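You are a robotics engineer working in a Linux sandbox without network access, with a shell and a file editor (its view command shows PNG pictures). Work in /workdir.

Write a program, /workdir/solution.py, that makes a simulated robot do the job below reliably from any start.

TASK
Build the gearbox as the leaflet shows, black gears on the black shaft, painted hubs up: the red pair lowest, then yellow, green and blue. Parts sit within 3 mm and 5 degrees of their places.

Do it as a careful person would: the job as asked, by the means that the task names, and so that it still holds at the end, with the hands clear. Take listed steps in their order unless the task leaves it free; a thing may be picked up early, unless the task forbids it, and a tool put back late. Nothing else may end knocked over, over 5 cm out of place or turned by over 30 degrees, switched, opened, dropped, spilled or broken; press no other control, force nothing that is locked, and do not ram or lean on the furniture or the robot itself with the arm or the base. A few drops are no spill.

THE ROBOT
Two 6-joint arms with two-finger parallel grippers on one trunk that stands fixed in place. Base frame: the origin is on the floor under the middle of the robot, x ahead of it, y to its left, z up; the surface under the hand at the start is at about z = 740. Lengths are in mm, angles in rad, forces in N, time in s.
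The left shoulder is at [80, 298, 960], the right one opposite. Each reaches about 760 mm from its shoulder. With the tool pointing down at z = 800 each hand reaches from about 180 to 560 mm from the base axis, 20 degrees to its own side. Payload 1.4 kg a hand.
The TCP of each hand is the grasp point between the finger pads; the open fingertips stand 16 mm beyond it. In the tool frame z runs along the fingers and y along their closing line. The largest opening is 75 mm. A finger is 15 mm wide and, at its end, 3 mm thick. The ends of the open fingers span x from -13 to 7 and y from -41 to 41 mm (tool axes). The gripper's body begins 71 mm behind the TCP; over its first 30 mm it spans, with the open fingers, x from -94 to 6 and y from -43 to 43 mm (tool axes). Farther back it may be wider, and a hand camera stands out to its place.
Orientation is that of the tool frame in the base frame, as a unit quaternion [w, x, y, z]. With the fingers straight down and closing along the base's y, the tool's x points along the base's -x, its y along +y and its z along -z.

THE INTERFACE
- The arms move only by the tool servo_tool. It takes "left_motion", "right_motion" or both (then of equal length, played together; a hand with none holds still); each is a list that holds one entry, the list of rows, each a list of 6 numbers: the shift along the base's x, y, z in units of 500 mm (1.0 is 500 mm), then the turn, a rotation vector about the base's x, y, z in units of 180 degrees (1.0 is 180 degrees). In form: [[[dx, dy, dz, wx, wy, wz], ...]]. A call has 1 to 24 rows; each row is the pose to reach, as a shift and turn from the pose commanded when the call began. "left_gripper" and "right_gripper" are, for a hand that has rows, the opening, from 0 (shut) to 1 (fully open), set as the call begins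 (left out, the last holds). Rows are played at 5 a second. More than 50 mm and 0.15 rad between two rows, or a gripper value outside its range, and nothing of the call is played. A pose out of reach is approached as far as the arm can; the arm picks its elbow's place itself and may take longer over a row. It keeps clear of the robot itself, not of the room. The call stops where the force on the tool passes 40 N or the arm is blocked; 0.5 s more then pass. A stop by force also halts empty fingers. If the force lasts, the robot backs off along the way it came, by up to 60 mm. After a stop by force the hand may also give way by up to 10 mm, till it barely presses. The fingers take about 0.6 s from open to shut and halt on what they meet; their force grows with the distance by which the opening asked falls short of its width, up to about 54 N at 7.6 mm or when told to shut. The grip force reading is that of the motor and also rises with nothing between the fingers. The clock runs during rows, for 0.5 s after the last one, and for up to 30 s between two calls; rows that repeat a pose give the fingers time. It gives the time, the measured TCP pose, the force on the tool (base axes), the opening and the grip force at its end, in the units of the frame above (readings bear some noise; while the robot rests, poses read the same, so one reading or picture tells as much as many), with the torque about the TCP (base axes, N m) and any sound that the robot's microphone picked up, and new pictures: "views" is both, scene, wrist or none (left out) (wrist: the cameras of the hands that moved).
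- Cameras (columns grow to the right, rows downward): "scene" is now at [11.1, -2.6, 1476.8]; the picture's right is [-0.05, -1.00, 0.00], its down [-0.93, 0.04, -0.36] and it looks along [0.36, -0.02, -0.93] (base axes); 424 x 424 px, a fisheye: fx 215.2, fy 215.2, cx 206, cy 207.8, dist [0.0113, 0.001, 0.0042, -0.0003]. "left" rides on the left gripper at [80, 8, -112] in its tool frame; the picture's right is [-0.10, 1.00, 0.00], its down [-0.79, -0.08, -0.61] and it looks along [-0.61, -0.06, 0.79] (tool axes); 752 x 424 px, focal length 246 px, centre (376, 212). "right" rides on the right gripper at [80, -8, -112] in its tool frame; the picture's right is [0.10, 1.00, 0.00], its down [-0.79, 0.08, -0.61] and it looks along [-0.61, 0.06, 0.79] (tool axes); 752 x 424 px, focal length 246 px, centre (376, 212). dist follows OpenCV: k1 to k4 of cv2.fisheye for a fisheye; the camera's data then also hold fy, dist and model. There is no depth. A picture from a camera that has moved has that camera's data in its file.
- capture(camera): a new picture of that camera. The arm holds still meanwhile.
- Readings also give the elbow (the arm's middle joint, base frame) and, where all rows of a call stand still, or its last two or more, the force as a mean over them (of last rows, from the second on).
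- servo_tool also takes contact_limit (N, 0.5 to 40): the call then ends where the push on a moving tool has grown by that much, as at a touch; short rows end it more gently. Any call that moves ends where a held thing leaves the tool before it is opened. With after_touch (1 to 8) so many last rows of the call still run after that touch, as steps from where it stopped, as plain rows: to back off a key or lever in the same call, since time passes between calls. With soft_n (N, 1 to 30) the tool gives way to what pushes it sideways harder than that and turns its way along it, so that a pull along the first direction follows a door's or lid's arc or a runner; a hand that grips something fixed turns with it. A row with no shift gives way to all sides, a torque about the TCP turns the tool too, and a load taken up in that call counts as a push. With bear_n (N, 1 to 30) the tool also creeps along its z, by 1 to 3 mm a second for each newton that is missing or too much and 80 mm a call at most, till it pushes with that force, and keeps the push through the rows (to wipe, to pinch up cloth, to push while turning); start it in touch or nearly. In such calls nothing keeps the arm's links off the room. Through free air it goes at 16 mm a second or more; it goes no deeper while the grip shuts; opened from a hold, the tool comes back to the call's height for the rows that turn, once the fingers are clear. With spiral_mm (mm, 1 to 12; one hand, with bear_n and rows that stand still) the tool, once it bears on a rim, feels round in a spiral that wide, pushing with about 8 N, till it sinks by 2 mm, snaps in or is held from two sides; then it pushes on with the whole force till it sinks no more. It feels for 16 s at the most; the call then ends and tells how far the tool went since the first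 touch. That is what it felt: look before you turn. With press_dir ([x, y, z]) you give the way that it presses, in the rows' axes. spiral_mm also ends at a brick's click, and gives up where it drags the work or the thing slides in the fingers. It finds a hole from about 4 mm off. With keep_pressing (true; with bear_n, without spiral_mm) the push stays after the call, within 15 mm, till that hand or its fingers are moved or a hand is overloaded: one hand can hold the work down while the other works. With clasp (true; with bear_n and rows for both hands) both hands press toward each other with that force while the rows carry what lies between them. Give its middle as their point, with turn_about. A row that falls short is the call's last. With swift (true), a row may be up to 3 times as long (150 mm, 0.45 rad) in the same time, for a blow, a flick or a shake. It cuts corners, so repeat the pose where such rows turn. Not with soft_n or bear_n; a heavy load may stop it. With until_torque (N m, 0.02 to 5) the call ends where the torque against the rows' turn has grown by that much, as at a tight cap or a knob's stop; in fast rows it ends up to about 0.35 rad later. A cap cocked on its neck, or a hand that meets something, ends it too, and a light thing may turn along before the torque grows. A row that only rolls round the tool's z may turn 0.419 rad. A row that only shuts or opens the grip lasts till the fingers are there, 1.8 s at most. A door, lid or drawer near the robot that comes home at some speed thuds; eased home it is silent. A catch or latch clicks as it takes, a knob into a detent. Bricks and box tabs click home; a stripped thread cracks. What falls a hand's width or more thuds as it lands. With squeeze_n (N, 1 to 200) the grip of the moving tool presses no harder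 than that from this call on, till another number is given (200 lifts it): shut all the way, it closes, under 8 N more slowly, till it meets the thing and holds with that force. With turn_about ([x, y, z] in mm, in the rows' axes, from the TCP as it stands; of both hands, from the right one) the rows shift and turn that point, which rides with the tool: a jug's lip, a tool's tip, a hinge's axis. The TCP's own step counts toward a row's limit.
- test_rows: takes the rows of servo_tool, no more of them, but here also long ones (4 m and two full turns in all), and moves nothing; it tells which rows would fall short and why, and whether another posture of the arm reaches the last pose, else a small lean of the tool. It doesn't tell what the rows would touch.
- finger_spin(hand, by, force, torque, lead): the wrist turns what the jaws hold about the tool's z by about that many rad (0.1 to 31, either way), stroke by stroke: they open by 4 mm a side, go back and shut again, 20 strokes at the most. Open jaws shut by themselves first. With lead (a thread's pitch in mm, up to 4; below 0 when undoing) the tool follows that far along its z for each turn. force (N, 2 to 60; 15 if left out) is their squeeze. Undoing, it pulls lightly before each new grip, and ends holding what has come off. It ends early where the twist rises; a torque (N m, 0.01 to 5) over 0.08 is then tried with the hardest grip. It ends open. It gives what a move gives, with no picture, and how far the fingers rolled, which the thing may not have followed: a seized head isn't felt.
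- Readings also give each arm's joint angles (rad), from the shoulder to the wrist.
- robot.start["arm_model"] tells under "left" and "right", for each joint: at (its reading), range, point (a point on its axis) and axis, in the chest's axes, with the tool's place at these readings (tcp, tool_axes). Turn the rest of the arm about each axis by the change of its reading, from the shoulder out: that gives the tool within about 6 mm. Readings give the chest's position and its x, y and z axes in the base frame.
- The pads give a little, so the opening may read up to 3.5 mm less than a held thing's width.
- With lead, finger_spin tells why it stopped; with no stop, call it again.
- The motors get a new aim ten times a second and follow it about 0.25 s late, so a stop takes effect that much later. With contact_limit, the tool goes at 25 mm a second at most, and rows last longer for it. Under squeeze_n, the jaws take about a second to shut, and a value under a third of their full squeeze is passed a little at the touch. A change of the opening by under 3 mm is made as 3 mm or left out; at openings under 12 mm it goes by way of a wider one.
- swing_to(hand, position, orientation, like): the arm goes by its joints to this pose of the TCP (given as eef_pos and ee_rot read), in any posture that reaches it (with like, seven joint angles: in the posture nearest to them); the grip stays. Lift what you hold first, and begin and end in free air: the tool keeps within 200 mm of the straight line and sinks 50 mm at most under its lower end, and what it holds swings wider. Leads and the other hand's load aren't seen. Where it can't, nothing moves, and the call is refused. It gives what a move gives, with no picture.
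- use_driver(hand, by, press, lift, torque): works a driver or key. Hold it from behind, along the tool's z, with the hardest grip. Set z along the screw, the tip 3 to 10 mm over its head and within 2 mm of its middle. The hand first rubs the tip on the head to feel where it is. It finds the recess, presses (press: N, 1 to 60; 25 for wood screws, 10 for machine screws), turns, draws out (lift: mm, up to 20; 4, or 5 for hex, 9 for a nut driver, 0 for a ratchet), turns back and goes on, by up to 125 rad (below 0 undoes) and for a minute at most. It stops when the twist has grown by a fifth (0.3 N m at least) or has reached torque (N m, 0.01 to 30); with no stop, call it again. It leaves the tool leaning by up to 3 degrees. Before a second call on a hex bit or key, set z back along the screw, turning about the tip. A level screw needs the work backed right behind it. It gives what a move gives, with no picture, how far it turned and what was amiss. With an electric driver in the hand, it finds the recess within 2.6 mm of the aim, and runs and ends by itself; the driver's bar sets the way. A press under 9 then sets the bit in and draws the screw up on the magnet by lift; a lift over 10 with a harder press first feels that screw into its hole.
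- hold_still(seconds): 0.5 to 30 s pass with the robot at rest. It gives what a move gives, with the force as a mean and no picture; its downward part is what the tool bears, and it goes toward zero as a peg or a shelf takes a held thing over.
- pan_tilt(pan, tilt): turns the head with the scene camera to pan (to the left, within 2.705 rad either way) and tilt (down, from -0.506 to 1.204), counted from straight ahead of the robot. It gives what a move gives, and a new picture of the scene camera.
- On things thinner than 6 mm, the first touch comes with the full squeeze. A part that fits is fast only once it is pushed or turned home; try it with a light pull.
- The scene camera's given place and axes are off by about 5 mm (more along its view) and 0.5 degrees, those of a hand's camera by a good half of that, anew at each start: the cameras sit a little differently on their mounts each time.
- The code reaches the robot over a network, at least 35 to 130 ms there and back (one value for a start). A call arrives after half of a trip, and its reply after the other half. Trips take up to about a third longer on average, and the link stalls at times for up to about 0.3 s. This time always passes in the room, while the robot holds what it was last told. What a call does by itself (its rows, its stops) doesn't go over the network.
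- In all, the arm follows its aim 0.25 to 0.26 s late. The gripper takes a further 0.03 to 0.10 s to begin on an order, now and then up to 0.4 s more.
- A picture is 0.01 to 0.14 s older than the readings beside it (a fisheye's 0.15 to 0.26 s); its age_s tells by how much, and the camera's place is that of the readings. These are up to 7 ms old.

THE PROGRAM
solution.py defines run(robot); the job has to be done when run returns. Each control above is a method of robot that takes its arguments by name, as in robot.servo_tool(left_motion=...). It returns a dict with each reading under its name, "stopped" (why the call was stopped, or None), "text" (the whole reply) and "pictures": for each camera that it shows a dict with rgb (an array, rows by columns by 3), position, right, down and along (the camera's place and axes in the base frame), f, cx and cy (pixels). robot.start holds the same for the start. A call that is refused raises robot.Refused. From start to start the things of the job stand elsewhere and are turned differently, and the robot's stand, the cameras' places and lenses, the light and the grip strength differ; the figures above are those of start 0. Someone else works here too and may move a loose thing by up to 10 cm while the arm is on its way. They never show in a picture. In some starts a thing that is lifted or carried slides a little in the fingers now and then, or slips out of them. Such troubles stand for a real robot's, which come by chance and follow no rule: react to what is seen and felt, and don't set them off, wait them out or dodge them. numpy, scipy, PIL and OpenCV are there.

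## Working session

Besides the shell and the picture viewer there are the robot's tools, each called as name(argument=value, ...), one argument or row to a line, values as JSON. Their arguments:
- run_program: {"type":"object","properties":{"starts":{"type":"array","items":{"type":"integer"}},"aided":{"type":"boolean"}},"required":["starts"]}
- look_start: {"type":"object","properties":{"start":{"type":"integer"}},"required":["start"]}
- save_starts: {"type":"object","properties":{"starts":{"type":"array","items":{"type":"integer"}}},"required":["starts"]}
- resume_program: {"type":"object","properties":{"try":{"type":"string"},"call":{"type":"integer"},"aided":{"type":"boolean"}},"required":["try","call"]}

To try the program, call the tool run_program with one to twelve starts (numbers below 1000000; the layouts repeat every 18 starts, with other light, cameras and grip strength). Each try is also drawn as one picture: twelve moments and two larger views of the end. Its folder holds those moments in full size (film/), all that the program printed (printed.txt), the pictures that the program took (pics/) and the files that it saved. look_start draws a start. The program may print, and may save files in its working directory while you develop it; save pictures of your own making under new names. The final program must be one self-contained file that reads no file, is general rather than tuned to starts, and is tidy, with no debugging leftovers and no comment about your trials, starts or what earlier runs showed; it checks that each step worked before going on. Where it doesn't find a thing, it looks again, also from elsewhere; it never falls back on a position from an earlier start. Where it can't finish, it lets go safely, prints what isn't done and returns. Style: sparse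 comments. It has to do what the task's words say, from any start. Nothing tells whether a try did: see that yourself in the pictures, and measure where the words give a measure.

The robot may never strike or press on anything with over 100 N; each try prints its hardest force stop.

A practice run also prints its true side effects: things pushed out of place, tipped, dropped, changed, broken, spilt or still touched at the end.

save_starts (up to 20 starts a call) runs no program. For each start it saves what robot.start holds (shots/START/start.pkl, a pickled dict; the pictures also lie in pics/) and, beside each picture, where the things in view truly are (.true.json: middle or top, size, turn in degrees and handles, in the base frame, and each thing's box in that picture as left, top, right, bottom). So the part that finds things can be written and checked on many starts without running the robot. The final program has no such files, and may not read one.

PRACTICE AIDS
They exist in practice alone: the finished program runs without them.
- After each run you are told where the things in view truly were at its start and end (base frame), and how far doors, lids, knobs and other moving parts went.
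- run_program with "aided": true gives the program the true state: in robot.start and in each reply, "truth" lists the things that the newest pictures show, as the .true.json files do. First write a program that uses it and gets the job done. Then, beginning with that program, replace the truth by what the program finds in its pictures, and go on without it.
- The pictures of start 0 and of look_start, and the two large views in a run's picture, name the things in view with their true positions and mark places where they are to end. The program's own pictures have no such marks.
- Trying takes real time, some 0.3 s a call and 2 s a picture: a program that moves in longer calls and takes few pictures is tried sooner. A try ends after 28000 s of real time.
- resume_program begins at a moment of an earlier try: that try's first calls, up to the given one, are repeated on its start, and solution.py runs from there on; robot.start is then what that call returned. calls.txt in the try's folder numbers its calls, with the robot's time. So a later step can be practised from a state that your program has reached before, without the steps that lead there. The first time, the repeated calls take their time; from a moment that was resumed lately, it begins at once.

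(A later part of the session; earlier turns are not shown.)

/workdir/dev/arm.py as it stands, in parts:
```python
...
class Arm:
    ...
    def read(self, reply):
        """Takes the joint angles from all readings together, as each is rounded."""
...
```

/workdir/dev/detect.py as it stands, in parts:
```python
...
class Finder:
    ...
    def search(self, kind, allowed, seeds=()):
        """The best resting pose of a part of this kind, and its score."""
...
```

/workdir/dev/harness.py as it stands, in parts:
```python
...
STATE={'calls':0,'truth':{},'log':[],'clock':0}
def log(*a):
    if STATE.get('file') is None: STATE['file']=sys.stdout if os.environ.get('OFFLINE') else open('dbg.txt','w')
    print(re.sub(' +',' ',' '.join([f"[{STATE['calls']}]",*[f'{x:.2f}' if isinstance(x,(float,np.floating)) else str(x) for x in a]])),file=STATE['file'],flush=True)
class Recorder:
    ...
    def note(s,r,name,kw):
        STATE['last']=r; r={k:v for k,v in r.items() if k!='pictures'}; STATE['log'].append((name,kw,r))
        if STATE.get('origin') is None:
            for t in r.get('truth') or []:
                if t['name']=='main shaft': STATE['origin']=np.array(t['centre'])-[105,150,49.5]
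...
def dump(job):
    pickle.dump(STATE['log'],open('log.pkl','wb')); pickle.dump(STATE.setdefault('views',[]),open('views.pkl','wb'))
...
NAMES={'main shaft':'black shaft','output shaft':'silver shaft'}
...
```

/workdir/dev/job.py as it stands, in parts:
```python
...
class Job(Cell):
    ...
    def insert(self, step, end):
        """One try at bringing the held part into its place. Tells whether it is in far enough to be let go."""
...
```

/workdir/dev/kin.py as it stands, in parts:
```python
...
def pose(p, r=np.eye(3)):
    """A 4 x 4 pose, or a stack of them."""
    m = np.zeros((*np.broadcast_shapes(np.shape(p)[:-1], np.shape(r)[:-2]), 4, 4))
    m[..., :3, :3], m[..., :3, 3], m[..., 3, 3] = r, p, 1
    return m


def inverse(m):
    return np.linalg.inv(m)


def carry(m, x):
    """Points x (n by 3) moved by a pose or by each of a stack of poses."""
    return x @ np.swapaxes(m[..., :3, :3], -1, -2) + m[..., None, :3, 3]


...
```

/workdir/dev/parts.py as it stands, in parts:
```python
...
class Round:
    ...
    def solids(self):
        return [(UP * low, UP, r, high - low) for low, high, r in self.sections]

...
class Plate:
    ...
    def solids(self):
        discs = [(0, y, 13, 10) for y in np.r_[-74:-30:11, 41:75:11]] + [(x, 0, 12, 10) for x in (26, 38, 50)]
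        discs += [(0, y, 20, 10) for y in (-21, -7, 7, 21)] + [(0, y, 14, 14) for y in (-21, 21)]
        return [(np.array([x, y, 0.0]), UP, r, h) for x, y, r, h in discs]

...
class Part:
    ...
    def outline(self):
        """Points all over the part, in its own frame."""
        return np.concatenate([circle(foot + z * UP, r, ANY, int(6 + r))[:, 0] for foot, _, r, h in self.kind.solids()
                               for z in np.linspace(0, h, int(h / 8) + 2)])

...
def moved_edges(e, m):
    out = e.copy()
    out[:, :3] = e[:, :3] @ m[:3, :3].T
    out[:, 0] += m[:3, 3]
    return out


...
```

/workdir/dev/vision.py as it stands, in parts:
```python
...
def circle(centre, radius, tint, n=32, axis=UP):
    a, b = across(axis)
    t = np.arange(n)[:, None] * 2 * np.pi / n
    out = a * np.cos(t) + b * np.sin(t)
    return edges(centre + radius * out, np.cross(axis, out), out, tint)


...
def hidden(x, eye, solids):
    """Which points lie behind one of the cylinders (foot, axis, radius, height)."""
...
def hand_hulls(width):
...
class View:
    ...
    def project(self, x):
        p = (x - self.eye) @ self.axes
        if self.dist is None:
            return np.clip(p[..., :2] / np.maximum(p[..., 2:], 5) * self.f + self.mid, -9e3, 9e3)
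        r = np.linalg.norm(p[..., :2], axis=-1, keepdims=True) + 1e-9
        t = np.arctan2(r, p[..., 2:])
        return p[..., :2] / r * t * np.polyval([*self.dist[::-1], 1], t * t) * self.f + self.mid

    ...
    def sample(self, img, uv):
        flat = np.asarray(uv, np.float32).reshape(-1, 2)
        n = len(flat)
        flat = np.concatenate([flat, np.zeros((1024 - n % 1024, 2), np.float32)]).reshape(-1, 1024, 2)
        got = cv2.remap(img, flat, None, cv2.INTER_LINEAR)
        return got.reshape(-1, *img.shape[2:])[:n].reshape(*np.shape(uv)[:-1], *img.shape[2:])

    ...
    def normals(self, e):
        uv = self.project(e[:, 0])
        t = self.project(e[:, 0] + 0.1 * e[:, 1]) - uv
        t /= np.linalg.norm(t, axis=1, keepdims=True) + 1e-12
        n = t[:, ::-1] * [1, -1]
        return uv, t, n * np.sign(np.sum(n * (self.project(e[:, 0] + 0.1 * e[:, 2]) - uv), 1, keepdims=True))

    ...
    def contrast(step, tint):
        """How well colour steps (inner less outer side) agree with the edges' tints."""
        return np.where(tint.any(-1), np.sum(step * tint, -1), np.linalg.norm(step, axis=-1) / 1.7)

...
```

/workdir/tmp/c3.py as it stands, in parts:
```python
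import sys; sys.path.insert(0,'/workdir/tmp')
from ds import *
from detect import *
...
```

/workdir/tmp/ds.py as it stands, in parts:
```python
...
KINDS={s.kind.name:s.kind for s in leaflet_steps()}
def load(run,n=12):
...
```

run_program(
  starts=[19,21,22,23,10,7],
  aided=true,
)

```text
start 19: the program ran to its end; ended at 1031 s after 439 calls; force stops 0; side effects: none; picture: runs/017_start19/film.png
truly, at the start (base frame, mm): ball bearing middle [384.0, -34.0, 759.0], turned -76.0 degrees; main shaft middle [624.0, 60.0, 804.0], turned -90.0 degrees; thrust washer middle [624.0, 135.0, 763.0], turned -90.0 degrees; dowel pin middle [484.0, 145.0, 765.0], turned -2.0 degrees; ball bearing middle [375.0, -168.0, 759.0], turned 155.0 degrees; output shaft middle [624.0, -240.0, 801.0], turned -90.0 degrees; thrust washer middle [624.0, -315.0, 763.0], turned -90.0 degrees; dowel pin middle [325.0, -338.0, 751.0], turned -61.0 degrees; smallest black gear middle [431.0, 342.0, 752.0], turned 178.0 degrees; largest silver gear middle [506.0, -414.0, 760.0], turned 102.0 degrees; small black gear middle [448.0, 50.0, 760.0], turned 76.0 degrees; large silver gear middle [345.0, -395.0, 760.0], turned 36.0 degrees; large black gear middle [586.0, 281.0, 760.0], turned -38.0 degrees; small silver gear middle [681.0, -432.0, 756.0], turned -70.0 degrees; largest black gear middle [354.0, 47.0, 760.0], turned -36.0 degrees; smallest silver gear middle [327.0, -243.0, 755.0], turned 15.0 degrees
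truly, at the end (base frame, mm): ball bearing middle [519.0, -70.0, 783.0], turned 161.0 degrees; main shaft middle [519.0, -70.0, 818.0], turned -108.0 degrees; thrust washer middle [519.0, -70.0, 842.0], turned -119.0 degrees; dowel pin middle [519.0, -17.0, 846.0], turned -11.0 degrees; output shaft middle [519.0, -111.0, 815.0], turned -80.0 degrees; thrust washer middle [519.0, -111.0, 842.0], turned -71.0 degrees; dowel pin middle [397.0, -1.0, 758.0], turned -135.0 degrees; smallest black gear middle [519.0, -70.0, 795.0], turned 33.0 degrees; largest silver gear middle [520.0, -111.0, 795.0], turned -170.0 degrees; small black gear middle [519.0, -70.0, 808.0], turned 102.0 degrees; large silver gear middle [519.0, -111.0, 808.0], turned 125.0 degrees; large black gear middle [520.0, -69.0, 821.0], turned -83.0 degrees; small silver gear middle [519.0, -111.0, 821.0], turned -156.0 degrees; largest black gear middle [520.0, -69.0, 834.0], turned -48.0 degrees; smallest silver gear middle [519.0, -110.0, 834.0], turned 80.0 degrees; shift drum middle [569.0, -90.0, 814.0], turned 40.0 degrees
Not fitted: dowel pin, end plate

start 21: the program ran to its end; ended at 335 s after 149 calls; force stops 0; side effects: none; picture: runs/017_start21/film.png
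truly, at the start (base frame, mm): ball bearing middle [515.0, 299.0, 759.0], turned -179.0 degrees; main shaft middle [624.0, 210.0, 804.0], turned -90.0 degrees; thrust washer middle [624.0, 285.0, 763.0], turned -90.0 degrees; dowel pin middle [529.0, 250.0, 765.0], turned -44.0 degrees; ball bearing middle [505.0, -291.0, 759.0], turned 168.0 degrees; output shaft middle [624.0, -90.0, 801.0], turned -90.0 degrees; thrust washer middle [624.0, -165.0, 763.0], turned -90.0 degrees; smallest black gear middle [306.0, 303.0, 746.0], turned 93.0 degrees; largest silver gear middle [391.0, -40.0, 760.0], turned 51.0 degrees; small black gear middle [582.0, 229.0, 760.0], turned 73.0 degrees; large silver gear middle [517.0, -144.0, 760.0], turned 173.0 degrees; large black gear middle [347.0, 125.0, 760.0], turned -72.0 degrees; small silver gear middle [326.0, -148.0, 755.0], turned 171.0 degrees; largest black gear middle [406.0, 140.0, 760.0], turned 91.0 degrees; smallest silver gear middle [628.0, -229.0, 760.0], turned 2.0 degrees; shift drum middle [391.0, -228.0, 799.0], turned -23.0 degrees
truly, at the end (base frame, mm): ball bearing middle [519.0, 81.0, 783.0], turned 107.0 degrees; main shaft middle [519.0, 81.0, 818.0], turned -108.0 degrees; thrust washer middle [624.0, 285.0, 763.0], turned -90.0 degrees; dowel pin middle [529.0, 250.0, 765.0], turned -44.0 degrees; ball bearing middle [519.0, 39.0, 783.0], turned -125.0 degrees; output shaft middle [624.0, -90.0, 801.0], turned -90.0 degrees; thrust washer middle [624.0, -165.0, 763.0], turned -90.0 degrees; dowel pin middle [673.0, -222.0, 751.0], turned 6.0 degrees; smallest black gear middle [306.0, 303.0, 746.0], turned 93.0 degrees; largest silver gear middle [391.0, -40.0, 760.0], turned 51.0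 degrees; small black gear middle [582.0, 229.0, 760.0], turned 73.0 degrees; large silver gear middle [517.0, -144.0, 760.0], turned 173.0 degrees; large black gear middle [347.0, 125.0, 760.0], turned -72.0 degrees; small silver gear middle [326.0, -148.0, 755.0], turned 171.0 degrees; largest black gear middle [406.0, 140.0, 760.0], turned 91.0 degrees; smallest silver gear middle [628.0, -229.0, 760.0], turned 2.0 degrees
Not fitted: silver shaft, black gear with the red hub, silver gear with the red hub, black gear with the yellow hub, silver gear with the yellow hub, black gear with the green hub, silver gear with the green hub, black gear with the blue hub, silver gear with the blue hub, thrust washer, thrust washer, shift drum, dowel pin, dowel pin, end plate

start 22: the program ran to its end; ended at 1006 s after 479 calls; force stops 0; side effects: none; picture: runs/017_start22/film.png
truly, at the start (base frame, mm): ball bearing middle [520.0, 231.0, 759.0], turned -176.0 degrees; main shaft middle [674.0, 160.0, 804.0], turned -90.0 degrees; dowel pin middle [407.0, 211.0, 765.0], turned -169.0 degrees; ball bearing middle [382.0, -4.0, 755.0], turned -179.0 degrees; output shaft middle [674.0, -140.0, 801.0], turned -90.0 degrees; dowel pin middle [454.0, 19.0, 765.0], turned 35.0 degrees; smallest black gear middle [437.0, 278.0, 760.0], turned 83.0 degrees; largest silver gear middle [524.0, -339.0, 760.0], turned -43.0 degrees; small black gear middle [709.0, 372.0, 760.0], turned 76.0 degrees; large silver gear middle [384.0, -242.0, 759.0], turned -26.0 degrees; large black gear middle [544.0, 167.0, 760.0], turned 47.0 degrees; small silver gear middle [624.0, -296.0, 760.0], turned 59.0 degrees; largest black gear middle [410.0, 96.0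, 760.0], turned -117.0 degrees; smallest silver gear middle [734.0, -351.0, 754.0], turned 105.0 degrees; shift drum middle [460.0, -188.0, 799.0], turned 44.0 degrees; end plate middle [509.0, 361.0, 770.0], turned 0.0 degrees
truly, at the end (base frame, mm): main shaft middle [570.0, 31.0, 818.0], turned -111.0 degrees; dowel pin middle [570.0, 84.0, 846.0], turned -174.0 degrees; output shaft middle [570.0, -11.0, 815.0], turned -79.0 degrees; dowel pin middle [570.0, -64.0, 846.0], turned 17.0 degrees; largest silver gear middle [570.0, -11.0, 795.0], turned 22.0 degrees; large silver gear middle [570.0, -11.0, 808.0], turned 47.0 degrees; large black gear middle [570.0, 31.0, 821.0], turned 16.0 degrees; small silver gear middle [570.0, -10.0, 821.0], turned 108.0 degrees; largest black gear middle [570.0, 31.0, 834.0], turned -117.0 degrees; smallest silver gear middle [570.0, -10.0, 834.0], turned 160.0 degrees; shift drum middle [619.0, 10.0, 815.0], turned 63.0 degrees; end plate middle [591.0, 10.0, 851.0], turned -90.0 degrees
The gearbox is built.

start 23: the program ran to its end; ended at 1741 s after 687 calls; force stops 0; side effects: none; picture: runs/017_start23/film.png
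truly, at the start (base frame, mm): ball bearing middle [463.0, 134.0, 759.0], turned 35.0 degrees; main shaft middle [624.0, 110.0, 804.0], turned -90.0 degrees; dowel pin middle [390.0, 232.0, 765.0], turned -126.0 degrees; ball bearing middle [516.0, -388.0, 759.0], turned 55.0 degrees; output shaft middle [624.0, -190.0, 801.0], turned -90.0 degrees; dowel pin middle [641.0, -55.0, 765.0], turned 174.0 degrees; largest silver gear middle [342.0, -196.0, 760.0], turned 18.0 degrees; small black gear middle [331.0, 22.0, 755.0], turned -35.0 degrees; large silver gear middle [370.0, -357.0, 760.0], turned -147.0 degrees; large black gear middle [534.0, 128.0, 760.0], turned -102.0 degrees; small silver gear middle [644.0, -422.0, 760.0], turned -93.0 degrees; largest black gear middle [343.0, 100.0, 760.0], turned -42.0 degrees; smallest silver gear middle [334.0, -73.0, 758.0], turned 153.0 degrees; shift drum middle [526.0, -262.0, 799.0], turned -74.0 degrees; end plate middle [459.0, 311.0, 770.0], turned 0.0 degrees; gearbox board middle [504.0, -40.0, 758.0], turned -90.0 degrees
truly, at the end (base frame, mm): ball bearing middle [520.0, -19.0, 783.0], turned -151.0 degrees; main shaft middle [520.0, -19.0, 818.0], turned -101.0 degrees; thrust washer middle [520.0, -20.0, 842.0], turned -110.0 degrees; dowel pin middle [520.0, 34.0, 846.0], turned -146.0 degrees; output shaft middle [519.0, -61.0, 815.0], turned -121.0 degrees; thrust washer middle [519.0, -61.0, 842.0], turned -80.0 degrees; dowel pin middle [641.0, -55.0, 765.0], turned 174.0 degrees; smallest black gear middle [520.0, -20.0, 795.0], turned 134.0 degrees; largest silver gear middle [519.0, -61.0, 795.0], turned 62.0 degrees; small black gear middle [520.0, -20.0, 808.0], turned -80.0 degrees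; large silver gear middle [519.0, -61.0, 808.0], turned -66.0 degrees; large black gear middle [520.0, -20.0, 821.0], turned -125.0 degrees; small silver gear middle [519.0, -61.0, 821.0], turned -36.0 degrees; largest black gear middle [520.0, -19.0, 834.0], turned -51.0 degrees; smallest silver gear middle [519.0, -61.0, 834.0], turned -141.0 degrees; shift drum middle [570.0, -40.0, 814.0], turned -32.0 degrees
Not fitted: dowel pin, end plate

start 10: the program ran to its end; ended at 473 s after 168 calls; force stops 0; side effects: none; picture: runs/017_start10/film.png
truly, at the start (base frame, mm): ball bearing middle [402.0, 126.0, 759.0], turned 80.0 degrees; main shaft middle [624.0, 10.0, 804.0], turned -90.0 degrees; ball bearing middle [343.0, -302.0, 759.0], turned 134.0 degrees; output shaft middle [624.0, -290.0, 801.0], turned -90.0 degrees; thrust washer middle [624.0, -365.0, 763.0], turned -90.0 degrees; dowel pin middle [552.0, -401.0, 765.0], turned -172.0 degrees; smallest black gear middle [343.0, 137.0, 760.0], turned -127.0 degrees; largest silver gear middle [549.0, -538.0, 760.0], turned 171.0 degrees; small black gear middle [331.0, 88.0, 755.0], turned -165.0 degrees; large silver gear middle [496.0, -314.0, 760.0], turned -141.0 degrees; large black gear middle [340.0, 36.0, 760.0], turned 178.0 degrees; small silver gear middle [527.0, -451.0, 760.0], turned -4.0 degrees; largest black gear middle [653.0, -55.0, 760.0], turned 91.0 degrees; smallest silver gear middle [386.0, -152.0, 760.0], turned 72.0 degrees; shift drum middle [467.0, -457.0, 799.0], turned 81.0 degrees; end plate middle [459.0, 211.0, 770.0], turned 0.0 degrees
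truly, at the end (base frame, mm): ball bearing middle [519.0, -119.0, 783.0], turned 34.0 degrees; main shaft middle [519.0, -119.0, 818.0], turned -97.0 degrees; thrust washer middle [624.0, 85.0, 763.0], turned -90.0 degrees; dowel pin middle [615.0, 42.0, 765.0], turned -44.0 degrees; output shaft middle [519.0, -161.0, 815.0], turned -70.0 degrees; thrust washer middle [624.0, -365.0, 763.0], turned -90.0 degrees; dowel pin middle [552.0, -401.0, 765.0], turned -172.0 degrees; smallest black gear middle [519.0, -119.0, 795.0], turned -124.0 degrees; largest silver gear middle [519.0, -161.0, 795.0], turned -104.0 degrees; small black gear middle [331.0, 88.0, 755.0], turned -165.0 degrees; large silver gear middle [496.0, -314.0, 760.0], turned -141.0 degrees; large black gear middle [340.0, 36.0, 760.0], turned 178.0 degrees; small silver gear middle [527.0, -451.0, 760.0], turned -4.0 degrees; largest black gear middle [653.0, -55.0, 760.0], turned 91.0 degrees; smallest silver gear middle [386.0, -152.0, 760.0], turned 72.0 degrees; shift drum middle [467.0, -457.0, 799.0], turned 81.0 degrees
Not fitted: black gear with the yellow hub, silver gear with the yellow hub, black gear with the green hub, silver gear with the green hub, black gear with the blue hub, silver gear with the blue hub, thrust washer, thrust washer, shift drum, dowel pin, dowel pin, end plate

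start 7: the program ran to its end; ended at 841 s after 292 calls; force stops 0; side effects: none; picture: runs/017_start7/film.png
truly, at the start (base frame, mm): ball bearing middle [451.0, 159.0, 759.0], turned -22.0 degrees; main shaft middle [624.0, 110.0, 804.0], turned -90.0 degrees; thrust washer middle [624.0, 185.0, 763.0], turned -90.0 degrees; dowel pin middle [360.0, 244.0, 765.0], turned 156.0 degrees; ball bearing middle [463.0, -261.0, 759.0], turned -93.0 degrees; output shaft middle [624.0, -190.0, 801.0], turned -90.0 degrees; dowel pin middle [425.0, -95.0, 765.0], turned -162.0 degrees; smallest black gear middle [585.0, 312.0, 760.0], turned -62.0 degrees; largest silver gear middle [447.0, -339.0, 760.0], turned -81.0 degrees; small black gear middle [576.0, 117.0, 760.0], turned 64.0 degrees; large silver gear middle [346.0, -280.0, 760.0], turned 69.0 degrees; large black gear middle [569.0, 221.0, 760.0], turned 52.0 degrees; small silver gear middle [556.0, -389.0, 760.0], turned -113.0 degrees; largest black gear middle [386.0, 46.0, 760.0], turned 61.0 degrees; smallest silver gear middle [424.0, -185.0, 760.0], turned 119.0 degrees; shift drum middle [576.0, -197.0, 799.0], turned -151.0 degrees
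truly, at the end (base frame, mm): ball bearing middle [519.0, -19.0, 783.0], turned -42.0 degrees; main shaft middle [530.0, -15.0, 799.0], turned -148.0 degrees; thrust washer middle [624.0, 185.0, 763.0], turned -90.0 degrees; output shaft middle [517.0, -64.0, 815.0], turned -77.0 degrees; thrust washer middle [624.0, -265.0, 763.0], turned -90.0 degrees; dowel pin middle [425.0, -95.0, 765.0], turned -162.0 degrees; smallest black gear middle [556.0, 4.0, 774.0], turned 15.0 degrees; largest silver gear middle [518.0, -62.0, 796.0], turned -4.0 degrees; small black gear middle [513.0, 11.0, 784.0], turned -21.0 degrees; large silver gear middle [583.0, -25.0, 794.0], turned -156.0 degrees; large black gear middle [569.0, 221.0, 760.0], turned 52.0 degrees; small silver gear middle [556.0, -389.0, 760.0], turned -113.0 degrees; largest black gear middle [386.0, 46.0, 760.0], turned 61.0 degrees; smallest silver gear middle [424.0, -185.0, 760.0], turned 119.0 degrees; shift drum middle [576.0, -197.0, 799.0], turned -151.0 degrees; end plate middle [459.0, 311.0, 770.0], turned 0.0 degrees
Not fitted: silver gear with the yellow hub, black gear with the green hub, silver gear with the green hub, black gear with the blue hub, silver gear with the blue hub, thrust washer, thrust washer, shift drum, dowel pin, dowel pin, end plate
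```

```bash
cd /workdir; for s in 19 21 22 23 10 7; do echo "== $s"; grep -h "FAILED\|STOPPED" runs/017_start$s/dbg.txt | grep -v "STOPPED contact\|STOPPED touch" | cut -c1-110 | head -14; done
```

```text
== 19
[224] FAILED the silver gear with the green hub has moved
[227] FAILED the silver gear with the green hub has moved
[229] FAILED the silver gear with the green hub has moved
[273] STOPPED stopped in row 6 (right hand): the held thing left the tool; the commanded pose is now the measu
[273] FAILED the arm was stopped (stopped in row 6 (right hand): the held thing left the tool; the commanded p
[349] STOPPED stopped in row 3 (right hand): it sank and bears again, or is held from two sides; the commanded
[378] FAILED the fingers missed the dowel pin
[380] FAILED the dowel pin has moved
[382] FAILED the dowel pin has moved
[385] FAILED the dowel pin has moved
[401] FAILED the dowel pin has moved
[403] FAILED the dowel pin has moved
[420] FAILED the dowel pin has moved
[421] FAILED the dowel pin has moved
== 21
[96] FAILED the silver shaft has moved
[97] FAILED the silver shaft has moved
[107] FAILED the fingers missed the silver shaft
[110] FAILED the silver shaft has moved
[119] FAILED the fingers missed the silver shaft
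[126] FAILED something is in the way
[137] FAILED the fingers missed the silver shaft
[144] FAILED the fingers missed the silver shaft
[147] FAILED the silver shaft has moved
== 22
[270] FAILED no silver gear with the blue hub can be taken
[287] STOPPED stopped in row 7 (right hand): the force on the tool changed by as much as was asked; the comman
[293] FAILED the silver gear with the blue hub has moved
[435] FAILED the dowel pin has shifted in the fingers
== 23
[84] STOPPED stopped in row 3 (left hand): it sank and bears again, or is held from two sides; the commanded p
[101] FAILED something is in the way
[111] FAILED the silver shaft has moved
[114] FAILED the silver shaft has moved
[158] STOPPED stopped in row 3 (left hand): it sank and bears again, or is held from two sides; the commanded 
[199] FAILED the silver gear with the red hub has moved
[201] FAILED the silver gear with the red hub has moved
[212] STOPPED stopped in row 5 (right hand): the held thing left the tool; the commanded pose is now the measu
[212] FAILED the arm was stopped (stopped in row 5 (right hand): the held thing left the tool; the commanded p
[260] FAILED the black gear with the yellow hub has moved
[262] FAILED the black gear with the yellow hub has moved
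[264] FAILED the black gear with the yellow hub has moved
[266] FAILED the black gear with the yellow hub has moved
[268] FAILED the black gear with the yellow hub has moved
== 10
[145] FAILED the black gear with the yellow hub has moved
[149] FAILED the black gear with the yellow hub has moved
[152] FAILED the black gear with the yellow hub has moved
[155] FAILED the black gear with the yellow hub has moved
[157] FAILED the black gear with the yellow hub has moved
[160] FAILED the black gear with the yellow hub has moved
[162] FAILED the black gear with the yellow hub has moved
[164] FAILED the arm was stopped (out of reach)
[167] FAILED the black gear with the yellow hub has moved
== 7
[125] STOPPED stopped in row 9 (left hand): the force on the tool changed by as much as was asked; the command
[166] STOPPED stopped in row 20 (right hand): the force on the tool changed by as much as was asked; the comma
[172] FAILED the silver gear with the red hub is not all the way down
[229] STOPPED stopped in row 9 (right hand): the force on the tool changed by as much as was asked; the comman
[244] FAILED the silver gear with the yellow hub fell off
[246] FAILED no silver gear with the yellow hub can be taken
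[248] FAILED the silver gear with the yellow hub has moved
[251] FAILED no silver gear with the yellow hub can be taken
[263] FAILED no silver gear with the yellow hub can be taken
[265] FAILED the silver gear with the yellow hub has moved
[288] FAILED no silver gear with the yellow hub can be taken
[289] FAILED the silver gear with the yellow hub has moved
[291] FAILED the silver gear with the yellow hub has moved
```

```bash
cd /workdir; cat > tmp/lg.sh <<'E'
#!/bin/bash
# lg.sh run from to
awk -F'[][]' -v a=$2 -v b=$3 '$2>=a && $2<=b' runs/$1/dbg.txt | grep -v "settle\|checkpoint" | sed 's/ gear with the//; s/\[ /[/g; s/ \]/]/g' | cut -c1-${4:-140}
E
chmod +x tmp/lg.sh; tmp/lg.sh 017_start21 93 112;  tmp/lg.sh 017_start23 93 116
```

```text
[93] placed 0.52 -0.28
[93] truth placed [0. 0. -0.5] [0]
[93] ===== silver shaft [105. -150. 47.] 0.00
[93] plan right cost 1.24 pick 0.13 pitch 35.00 width 15.00 own 0.50 via None
[96] refine 0.20 0.20 share 0.85 [0.79 -0.1 -0.08]
[96] search 0.20 0.48 [143.96 -131.33 47.] 0.00
[96] refine 0.46 0.44 share 0.29 [38.92 19.21 0.]
[96] FAILED the silver shaft has moved
[96] ===== silver shaft [143.96 -131.33 47.] 0.00
[96] plan right cost 1.37 pick 0.19 pitch 45.00 width 15.00 own 0.50 via None
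[97] refine 0.27 0.38 share 0.28 [-0.5 1.59 0.]
[97] search 0.27 0.61 [171.47 -114.12 33.] 0.00
[97] refine 0.56 0.52 share 0.23 [27.72 16.43 -14.]
[97] FAILED the silver shaft has moved
[97] ===== silver shaft [171.47 -114.12 33.] 0.00
[97] plan right cost 1.54 pick 0.26 pitch 55.00 width 15.00 own 0.51 via None
[99] refine -0.09 0.06 share 0.07 [-0.1 -2.28 -0.05]
[99] search -0.09 0.65 [172.14 -121.17 33.] 0.00
[99] refine 0.63 0.61 share 0.36 [-0.3 -6.76 -0.03]
[106] gripped 0.00 15.00 [0.97 0.89 1.07]
[106] truth at grip [-66.2 -29.1 13.5] [0]
[107] FAILED the fingers missed the silver shaft
[107] ===== silver shaft [171.17 -120.89 32.97] 0.02
[107] plan right cost 1.65 pick 0.26 pitch 55.00 width 15.00 own 0.57 via None
[110] refine 0.39 0.51 share 0.06 [-2.39 0.32 -0.13]
[110] search 0.39 0.64 [175.33 -113.84 33.] 0.00
[110] refine 0.56 0.57 share 0.38 [4.3 7. 0.08]
[110] FAILED the silver shaft has moved
[110] ===== silver shaft [175.47 -113.89 33.05] 0.02
[110] plan right cost 2.27 pick 0.26 pitch 55.00 width 15.00 own 0.88 via None
[94] gripped 13.40 15.00 [0.49 -0.14 1.46]
[94] truth at grip [-0.9 -0.2 -0.4] [0]
[98] in hand 0.73 0 [2.28 0.46 -0.6] [0.11 1.53 -0.06]
[98] truth in hand [-2.6 -1.6 -10.8] [1]
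[101] FAILED something is in the way
[105] in hand 0.60 35 [16.74 0.73 -2.14] [-0.36 12.19 0.28]
[105] truth in hand [-5.1 -5.6 -1.8] [13]
[107] set down [-72.3 168.54 -0.28] [-71. 169. 0.]
[109] ===== silver shaft [-71. 169. 47.] 0.00
[109] plan right cost 1.17 pick 0.09 pitch 30.00 width 15.00 own 0.50 via None
[111] refine 0.14 0.27 share 0.26 [-0.28 -2.17 -0.02]
[111] search 0.14 0.77 [-63.06 176.28 7.5] 90.00
[111] FAILED the silver shaft has moved
[111] ===== silver shaft [-63.06 176.28 7.5] 90.00
[111] plan left cost 6.00 pick 1.18 pitch 65.00 width 15.00 own 2.23 via None
[114] search 0.57 0.71 [-51.76 187.69 7.5] 90.00
[114] FAILED the silver shaft has moved
[114] ===== silver shaft [-51.76 187.69 7.5] 90.00
[114] plan left cost 6.12 pick 0.10 pitch 95.00 width 15.00 own 0.86 via [-0.71 -0.71 0. -37.77 202.23 7.5]
[115] search 0.82 0.79 [-56.8 182.44 7.5] 90.00
[116] search 0.87 0.83 [-52.03 187.82 7.5] 90.00
```

```bash
cd /workdir; cat > tmp/ih.py <<'E'
import sys,re,numpy as np
for run in sys.argv[1:]:
    name=''; prev=''
    for l in open(f'runs/{run}/dbg.txt'):
        if '=====' in l: name=l.split('===== ')[1].split('[')[0].replace('gear with the ','')
        if 'plan' in l: pl=re.search(r'pitch (\S+)',l).group(1)
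        if '] in hand' in l: prev=l.strip()
        if 'truth in hand' in l:
            t=np.array(re.findall(r'\[([^\]]*)\]',l)[1].split(),float); d=np.array(re.findall(r'\[([^\]]*)\]',prev)[1].split(),float)
            if np.linalg.norm(t*[1,1,.7])>1.8 or np.linalg.norm(d)>3: print(run[9:],name,'p',pl[:-3],prev.replace('in hand',''),'err',t,re.findall(r'\[([^\]]*)\]',l)[2])
E
python tmp/ih.py 017_start{19,21,22,23,10,7} | sed 's/  */ /g'
```

```text
19 black red hub p 50 [112] 0.12 35 [ 0.67 -0.01 0.33] [ 0.06 1.36 -0.08] err [ 2.2 -1. -1.4] 0
19 silver yellow hub p 15 [170] 0.56 35 [2.36 0.33 0.98] [-0.01 -0.15 0. ] err [ 0.9 3. -3.4] 2
19 black blue hub p 20 [258] 0.39 35 [-0.29 0.11 -0.08] [ 0.09 0.18 -0.03] err [ 1.7 0.7 -1.4] 0
19 dowel pin p 30 [363] 0.58 35 [ 0.26 -0. 0.54] [-0.08 -0.38 0.05] err [ 1.7 -1.1 -1.3] 1
19 dowel pin p -100 [395] 0.55 35 [-3.57 0.1 7.72] [-0. 11.55 0.02] err [-4. 0.2 5.2] 90
19 dowel pin p 95 [413] 0.60 35 [-0.59 0.33 3.74] [ 0. 12.54 0.01] err [0.8 0. 3.3] 90
19 dowel pin p 90 [430] 0.63 35 [ 3.65 -0.39 -7.29] [-0.02 11.61 -0.23] err [-2.9 2.7 -5.7] 89
21 black shaft p 35 [66] 0.62 35 [-3.53 -0.8 6.33] [ 0.1 0.56 -0.07] err [-7. 4.6 2. ] 0
21 black shaft p 35 [78] 0.70 35 [ 11.62 0.11 -15.65] [-0.08 13.17 0.07] err [-8.1 6. -1.2] 14
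21 black shaft p 35 [81] 0.81 0 [ 0.76 0.14 -0.77] [-0.07 0.35 0.08] err [-7.2 4.4 -3.6] 0
22 black shaft p 45 [75] 0.69 35 [-0.65 0.05 1.03] [-0.25 1.13 0.25] err [-4.2 2.4 0.4] 0
22 silver shaft p 45 [92] 0.82 0 [ 1.2 -0.38 -0.26] [ 0.36 2.92 -0.37] err [-2.2 -1.6 0.6] 1
22 dowel pin p 30 [435] 0.58 35 [0.7 0.01 0.5 ] [ 0.02 -10.61 -0.01] err [ 3. 1. -0.2] 1
22 dowel pin p 30 [439] 0.62 35 [ 0.11 -0.04 -0.06] [-0.03 0.06 0.01] err [ 3. 1.1 -0.3] 11
23 black shaft p 35 [79] 0.55 35 [-6.08 -0.36 5.91] [-0.02 -0.87 0.01] err [-5.8 4.5 1.4] 0
23 silver shaft p 30 [98] 0.73 0 [ 2.28 0.46 -0.6 ] [ 0.11 1.53 -0.06] err [ -2.6 -1.6 -10.8] 1
23 silver shaft p 30 [105] 0.60 35 [16.74 0.73 -2.14] [-0.36 12.19 0.28] err [-5.1 -5.6 -1.8] 13
23 silver shaft p 95 [126] 0.74 0 [-0.25 -1.24 4.04] [-0.08 0.05 -0.58] err [3.3 0.9 3.2] 89
23 silver shaft p 65 [146] 0.46 35 [-5.69 -0.83 16.12] [ 0.04 -10.01 -0.07] err [-6.3 4.6 -2. ] 1
23 silver shaft p 65 [149] 0.58 35 [ 0.53 -0.67 -1.6 ] [ 0.66 1.23 -0.96] err [-5.4 3.8 -1.4] 11
23 silver shaft p 65 [165] 0.53 35 [-0.07 0.22 0.62] [-0.14 -0.12 0.2 ] err [-4.2 4.4 -1.6] 8
23 black blue hub p 25 [378] 0.54 35 [-0.05 0.14 -0.11] [-0.01 0.68 0.01] err [ 1.7 1.4 -0.9] 0
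10 black shaft p 45 [66] 0.61 35 [-3.46 -0.51 4.44] [ 0.01 1.43 -0.01] err [-6.9 5.9 1.1] 1
10 silver shaft p 30 [94] 0.75 0 [ 0.29 -0.04 0.67] [ 0.04 1.92 -0.03] err [-2. -0.9 0.8] 1
7 black shaft p 35 [68] 0.54 35 [-15.23 -0.61 9.26] [ 0.14 -8.51 -0.09] err [-6.9 7.1 0.5] 1
7 black shaft p 35 [80] 0.50 35 [ 0.96 -0.27 -0.6 ] [ 0.11 1.14 -0.05] err [-16.5 15.1 6.3] 28
7 silver shaft p 30 [99] 0.78 0 [ 1.7 -0.26 1.04] [ 0.23 2.3 -0.14] err [-2. -1.8 0.7] 0
7 silver red hub p 25 [180] 0.52 35 [-6.9 0.12 -0.21] [ 0.02 -10.56 -0.01] err [-2.2 -6.5 2.9] 8
7 silver red hub p 25 [181] 0.49 35 [ 0.23 0.01 -0.55] [ 0.04 -0.66 -0.01] err [-1. -6. 4.1] 3
```

```bash
cd /workdir; cat >> tmp/ds.py <<'E'
def views_of(run): return pickle.load(open(f'/workdir/runs/{run}/views.pkl','rb'))
def full(run,v):
    v=copy.copy(v); v.img=cv2.imread(f'/workdir/runs/{run}/pics/{v.call:03d}_{v.arm}.png')[...,::-1].astype(np.float32); v.maps=None
    v.blind=np.zeros(v.img.shape[:2],np.uint8); v.blind=v.outline(carry(v.hand,hand_hulls(v.width)),2); return v
def view_at(run,call): return full(run,[v for v in views_of(run) if v.call==call][-1])
def bright(im,g=.7): return (255*(np.clip(im,0,255)/255)**g).astype(np.uint8)
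E
cat > tmp/pv.py <<'E'
# pv.py scale cols x0 x1 y0 y1 run:call ...   (upright crops)
import sys,glob,cv2,numpy as np
sc=float(sys.argv[1]);cols=int(sys.argv[2]);x0,x1,y0,y1=map(int,sys.argv[3:7]);ims=[]
for a in sys.argv[7:]:
    if ':' in a: run,a=a.split(':')
    f=[f for f in glob.glob(f'/workdir/runs/{run}/pics/{int(a):03d}_*.png')][0]
    im=cv2.imread(f)[::-1,::-1][y0:y1,x0:x1]; im=(255*(im/255)**.7).astype(np.uint8)
    ims.append(cv2.resize(im,None,fx=sc,fy=sc,interpolation=cv2.INTER_CUBIC if sc>1 else cv2.INTER_AREA))
while len(ims)%cols: ims.append(ims[0]*0)
cv2.imwrite('/workdir/tmp/a.png',np.vstack([np.hstack(ims[i:i+cols]) for i in range(0,len(ims),cols)]))
E
python tmp/pv.py 1.3 4 270 480 60 400 017_start21:66 017_start23:98 017_start22:92 435 017_start19:112 170 017_start23:79 017_start7:68
```

```text
Traceback (most recent call last):
  File "/workdir/tmp/pv.py", line 6, in <module>
    f=[f for f in glob.glob(f'/workdir/runs/{run}/pics/{int(a):03d}_*.png')][0]
      ~~~~~~~~~~~~~~~~~~~~~~~~~~~~~~~~~~~~~~~~~~~~~~~~~~~~~~~~~~~~~~~~~~~~~~^^^
IndexError: list index out of range
```

View /workdir/tmp/a.png

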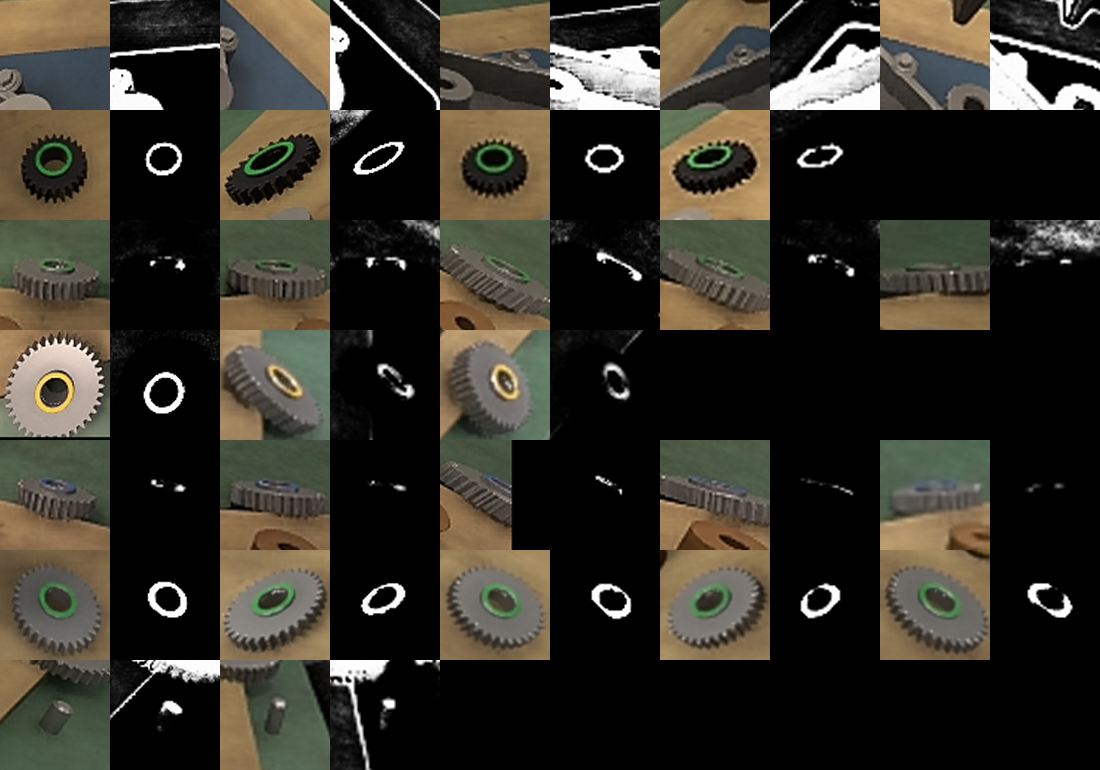

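```bash
cd /workdir; ls runs/017_start21/pics/*.png | xargs -n1 basename | tr '\n' ' ' | cut -c1-500; python - <<'E'
import pickle,sys; sys.path.insert(0,'/workdir/dev')
V=pickle.load(open('/workdir/runs/017_start21/views.pkl','rb')); print([(v.call,v.arm[0]) for v in V][:30])
E
ls runs/017_start23/pics/*.png | wc -l; ls runs/017_start23/pics/*.png | tail -2
```

```text
000_left.png 000_right.png 000_scene.png 004_scene.png 005_right.png 006_right.png 008_right.png 009_right.png 011_right.png 012_right.png 015_left.png 017_left.png 018_left.png 020_left.png 021_left.png 023_left.png 024_left.png 026_left.png 035_left.png 044_left.png 050_right.png 051_right.png 063_right.png 074_right.png 078_left.png 079_left.png 087_left.png 102_left.png 105_left.png 119_left.png 122_right.png 124_right.png 125_right.png 126_right.png 137_right.png 138_right.png 140_right.png
[(5, 'r'), (5, 'r'), (6, 'r'), (7, 'r'), (8, 'r'), (9, 'r'), (12, 'l'), (12, 'l'), (13, 'l'), (14, 'l'), (15, 'l'), (16, 'l'), (17, 'l'), (18, 'l'), (25, 'l'), (32, 'l'), (36, 'r'), (37, 'r'), (46, 'r'), (55, 'r'), (58, 'l'), (59, 'l'), (66, 'l'), (78, 'l'), (81, 'l'), (93, 'l'), (96, 'r'), (97, 'r'), (98, 'r'), (99, 'r')]
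262
runs/017_start23/pics/745_right.png
runs/017_start23/pics/746_right.png
```

```bash
cd /workdir; python - <<'E'
s=open('tmp/ds.py').read()
s=s[:s.index("def views_of(run)")]+'''def views_of(run): return pickle.load(open(f'/workdir/runs/{run}/views.pkl','rb'))
import functools
@functools.lru_cache(None)
def log_of(run): return pickle.load(open(f'/workdir/runs/{run}/log.pkl','rb'))
@functools.lru_cache(None)
def picmap(run):
    L=log_of(run); off=L[1][2].get('call',1)-1
    calls=[k+off for k,(n,kw,r) in enumerate(L) if kw.get('views')=='wrist']
    F=sorted((f for f in glob.glob(f'/workdir/runs/{run}/pics/*.png') if 'scene' not in f and '/000_' not in f),key=lambda f:int(os.path.basename(f).split('_')[0]))
    return dict(zip(calls[::-1],F[::-1])) if off else dict(zip(calls,F))
def full(run,v,call=None):
    v=copy.copy(v); v.img=cv2.imread(picmap(run)[call or v.call])[...,::-1].astype(np.float32); v.maps=None
    v.blind=np.zeros(v.img.shape[:2],np.uint8); v.blind=v.outline(carry(v.hand,hand_hulls(v.width)),2); return v
def view_at(run,call): return full(run,[v for v in views_of(run) if v.call==call][-1])
def bright(im,g=.7): return (255*(np.clip(im,0,255)/255)**g).astype(np.uint8)
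'''
open('tmp/ds.py','w').write(s)
s=open('tmp/pv.py').read()
s=s.replace("import sys,glob,cv2,numpy as np","import sys; sys.path.insert(0,'/workdir/tmp')\nfrom ds import *").replace("[f for f in glob.glob(f'/workdir/runs/{run}/pics/{int(a):03d}_*.png')][0]","picmap(run)[int(a)]")
open('tmp/pv.py','w').write(s)
s=open('dev/harness.py').read()
s=s.replace("if k!='pictures'}; STATE","if k!='pictures'}; r['call']=STATE['calls']; STATE")
open('dev/harness.py','w').write(s)
E
python tmp/pv.py 1.3 4 270 480 60 400 017_start21:66 017_start23:98 017_start22:92 435 017_start19:112 170 017_start23:79 017_start7:68 && echo ok
```

```text
ok
```

View /workdir/tmp/a.png

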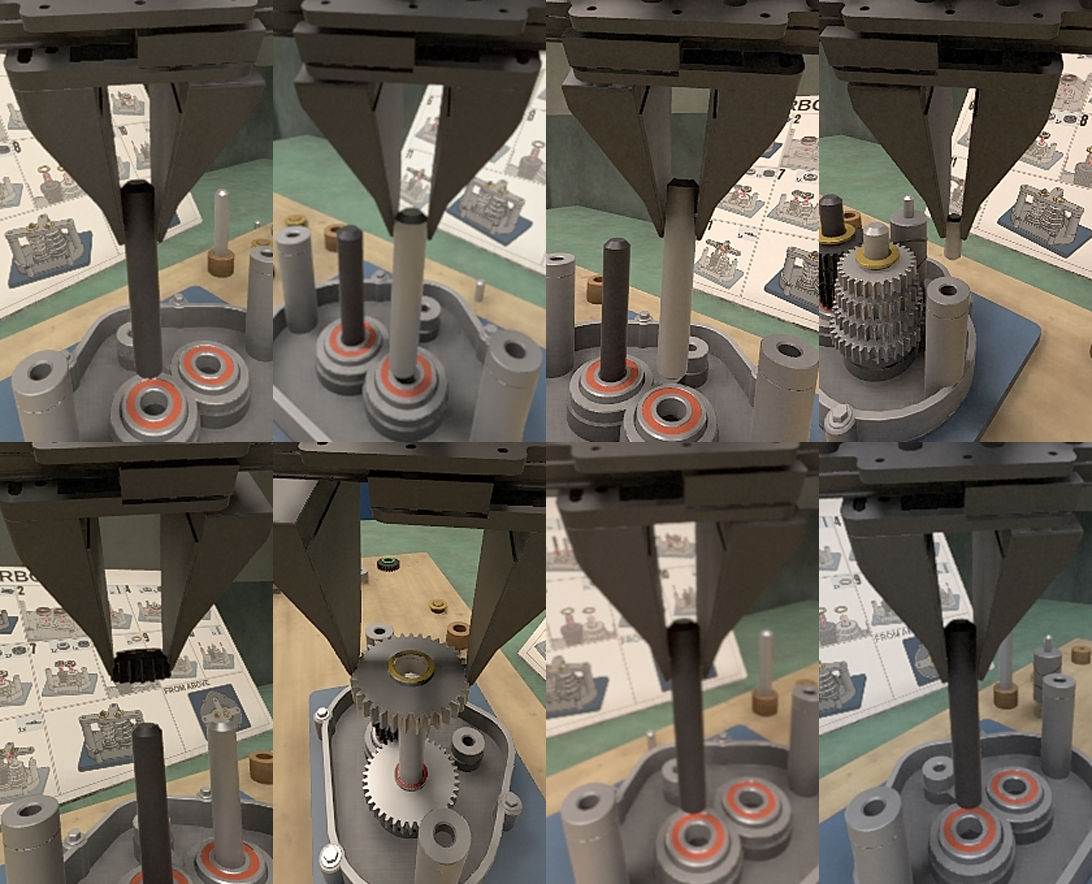

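```bash
cd /workdir; cat > tmp/mkheld.py <<'E'
import sys; sys.path.insert(0,'/workdir/tmp')
from ds import *
out=[]
for run in sys.argv[1:]:
    L=log_of(run); o=[np.array(t['centre'])-[105,150,49.5] for _,_,r in L[:20] for t in r.get('truth') or [] if t['name']=='main shaft'][0]
    for l in open(f'/workdir/runs/{run}/dbg.txt'):
        if '=====' in l: name=l.split('===== ')[1].split(' [')[0]
        if '] in hand' in l:
            c=int(l[1:l.index(']')]); v=[v for v in views_of(run) if v.call==c][-1]; pad=carry(v.hand,PAD[None])[0]
            T=[t for t in L[c][2].get('truth') or [] if NAMES.get(t['name'],t['name'])==name]
            if not T: continue
            t=min(T,key=lambda t:np.linalg.norm(t['centre']-o-pad)); k=KINDS[name]
            if t['tilt']>1 or k is PLATE: continue
            out.append((run,c,name,np.array(t['centre'])-o-k.middle))
pickle.dump(out,open('/workdir/tmp/held.pkl','wb')); print(len(out))
E
python tmp/mkheld.py 017_start{19,21,22,23,10,7}
cat > tmp/h1.py <<'E'
import sys; sys.path.insert(0,'/workdir/tmp')
from ds import *
def strength(view,e,tol=1):
    uv,t,n=view.normals(e); s=np.arange(-tol-.75,tol+.8,.5)
    line=uv[:,None]+s[:,None]*n[:,None]
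    prof=sum(view.sample(view.img,line+k*t[:,None]) for k in (-1,0,1))/3
    a,b=prof[:,:-3],prof[:,3:]
    g=view.contrast(a-b,e[:,None,3])/(np.minimum(a,b).mean(-1)+25)
    return np.tanh(g/.25).max(1)
def profile(part,view,S):
    k=part.kind; e=[]; eye=carry(inverse(part.at),view.eye[None])[0]
    for low,high,r in k.sections:
        if r>HUB or k.paint is None: e+=[circle(UP*z,r-(.6 if k.paint else 0),OUTLINE[k.stuff],40) for z in (low,high)]
    e+=[circle(UP*z,r,tint,40) for z,r,tint in k.rings if (eye[2]-z)*(z-k.middle[2])>0]
    e=moved_edges(np.concatenate(e),part.at); e=e[~hidden(e[:,0],view.eye,part.solids())]
    uv,_,n=view.normals(e); w=np.sum((view.project(e[:,0]+UP)-uv)*n,1)**2
    return np.array([strength(view,moved_edges(e,pose(-UP*s)))@w/w.sum() for s in S])
S=np.arange(-12,12.1,.5); R={}
for run,c,name,f in pickle.load(open('/workdir/tmp/held.pkl','rb')):
    v=view_at(run,c); p=Part(KINDS[name],pose(f)); pr=profile(p,v,S); k=pr.argmax()
    near=pr[abs(S)<=1.5].max(); far=pr[abs(S)>=3].max()
    R.setdefault(name.replace('gear with the ','').split(' hub')[0] if 'gear' not in name else name.split()[0]+' gear',[]).append(f'{S[k]:.0f}:{near*100:.0f}/{far*100:.0f}')
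for n,r in R.items(): print(n,*r)
E
python tmp/h1.py
```

```text
64
ball bearing 2:87/70 -1:79/48 -0:74/55 -0:63/27 0:53/39 -0:65/37 -0:57/51 0:71/46 -0:72/28 -0:76/46 0:65/37 1:73/66
black shaft -0:46/24 -0:59/31 -1:40/40 -0:54/33 0:45/31 -0:47/29 0:54/29
silver shaft -1:90/68 0:89/57 -0:91/68 0:79/58 -0:87/64 -1:93/71
black gear 0:38/21 -0:69/28 -0:78/26 -0:64/19 0:39/20 0:58/28 -1:70/26 -0:61/27 0:65/34 -1:33/21 -0:73/28 0:69/26 -0:58/36 -1:79/35 -1:76/33
silver gear -2:64/55 -2:79/76 -2:68/51 -0:84/35 -0:86/36 0:77/33 -0:56/29 -1:70/34 -1:56/26 -0:57/25 -0:50/29 -1:59/24 0:61/35 0:59/35
thrust washer 0:40/15 0:44/13 1:44/27 0:45/20
dowel pin -0:92/65 -0:78/63 0:94/70 0:97/74 -5:57/66
shift drum -1:66/47
```

```bash
cd /workdir; tmp/lg.sh 017_start10 142 168 120 | grep -v "=====\|FAILED"; tmp/lg.sh 017_start7 68 95 120
```

```text
[142] placed 0.70 -0.11
[142] truth placed [0. 0. -1.] [0]
[142] plan right cost 2.81 pick 0.13 pitch -20.00 width 31.00 own 0.02 via [0. 0. 1. -120.5 -132.5 0.]
[144] search 0.44 0.38 [-190.12 228.45 0.74] 35.08
[145] search 0.18 0.45 [-192.85 224.88 5.66] 90.00
[145] plan left cost 4.42 pick 0.29 pitch 70.00 width 31.00 own 0.02 via [0. 0. 1. -120.5 125.5 0.]
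[149] search -0.10 0.33 [-189.36 227.95 0.71] 36.68
[149] plan right cost 3.18 pick 0.13 pitch -20.00 width 31.00 own 0.16 via [0. 0. 1. -120.5 -132.5 0.]
[151] search 0.29 0.41 [-189.55 228.32 0.78] 36.25
[152] search 0.11 0.40 [-193.45 231.37 1.5] 90.00
[152] plan right cost 5.24 pick 0.61 pitch -50.00 width 31.00 own 0.17 via [0. 0. 1. -120.5 -132.5 0.]
[155] search -0.54 0.62 [-183.42 220.79 9.57] 70.00
[155] plan right cost 4.88 pick 0.75 pitch -20.00 width 31.00 own 0.95 via [0. 0. 1. -120.5 -132.5 0.]
[157] search -0.67 0.59 [-190.73 227.87 0.58] 33.95
[157] plan left cost 3.91 pick 0.21 pitch 0.00 width 31.00 own 0.34 via [0. 0. 1. -120.5 389.5 0.]
[159] search 0.39 0.60 [-190.53 228.32 0.63] 34.32
[160] search 0.27 0.38 [-193.4 227.24 1.5] 90.00
[160] plan left cost 5.88 pick 0.26 pitch 85.00 width 31.00 own 0.64 via [0. 0. 1. -120.5 125.5 0.]
[162] search -0.17 0.39 [-189.34 228.49 0.7] 36.72
[162] plan left cost 4.59 pick 0.32 pitch 10.00 width 31.00 own 0.39 via [0. 0. 1. -120.5 125.5 0.]
[163] search 0.25 0.49 [-190.72 230.48 0.61] 33.97
[164] plan right cost 3.71 pick 0.21 pitch -5.00 width 31.00 own 0.23 via [0. 0. 1. -120.5 -132.5 0.]
[167] search -0.10 0.47 [-193.12 224.71 5.66] 90.00
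[68] in hand 0.54 35 [-15.23 -0.61 9.26] [0.14 -8.51 -0.09]
[68] truth in hand [-6.9 7.1 0.5] [1]
[74] entered None [-0.42 21.76 32.37] [-1.5, 0.7, 2.4]
[75] down None [19.76 6.98 25.83] end 14.00 [0.5, 0.0, 10.5]
[76] down None [21.96 5.39 25.52] end 14.00 [2.5, -2.0, 11.1]
[80] in hand 0.50 35 [0.96 -0.27 -0.6] [0.11 1.14 -0.05]
[80] truth in hand [-16.5 15.1 6.3] [28]
[86] entered None [-1.6 21.95 30.] [2.4, -1.7, -2.1]
[87] down None [-0.16 20.67 11.67] end 14.00 [0.4, 0.0, 0.9]
[89] placed 0.30 -0.49
[89] truth placed [1. -2. -22.5] [90]
[89] ===== silver shaft [105. -150. 47.] 0.00
[89] plan right cost 1.16 pick 0.08 pitch 30.00 width 15.00 own 0.50 via None
[91] refine 0.41 0.42 share 0.85 [0.69 -0.12 -0.02]
[92] refine 0.30 0.28 share 0.74 [0.37 0.09 -0.05]
[95] gripped 13.40 15.00 [-0.46 0.44 0.75]
[95] truth at grip [-1.1 0. -0.4] [0]
```

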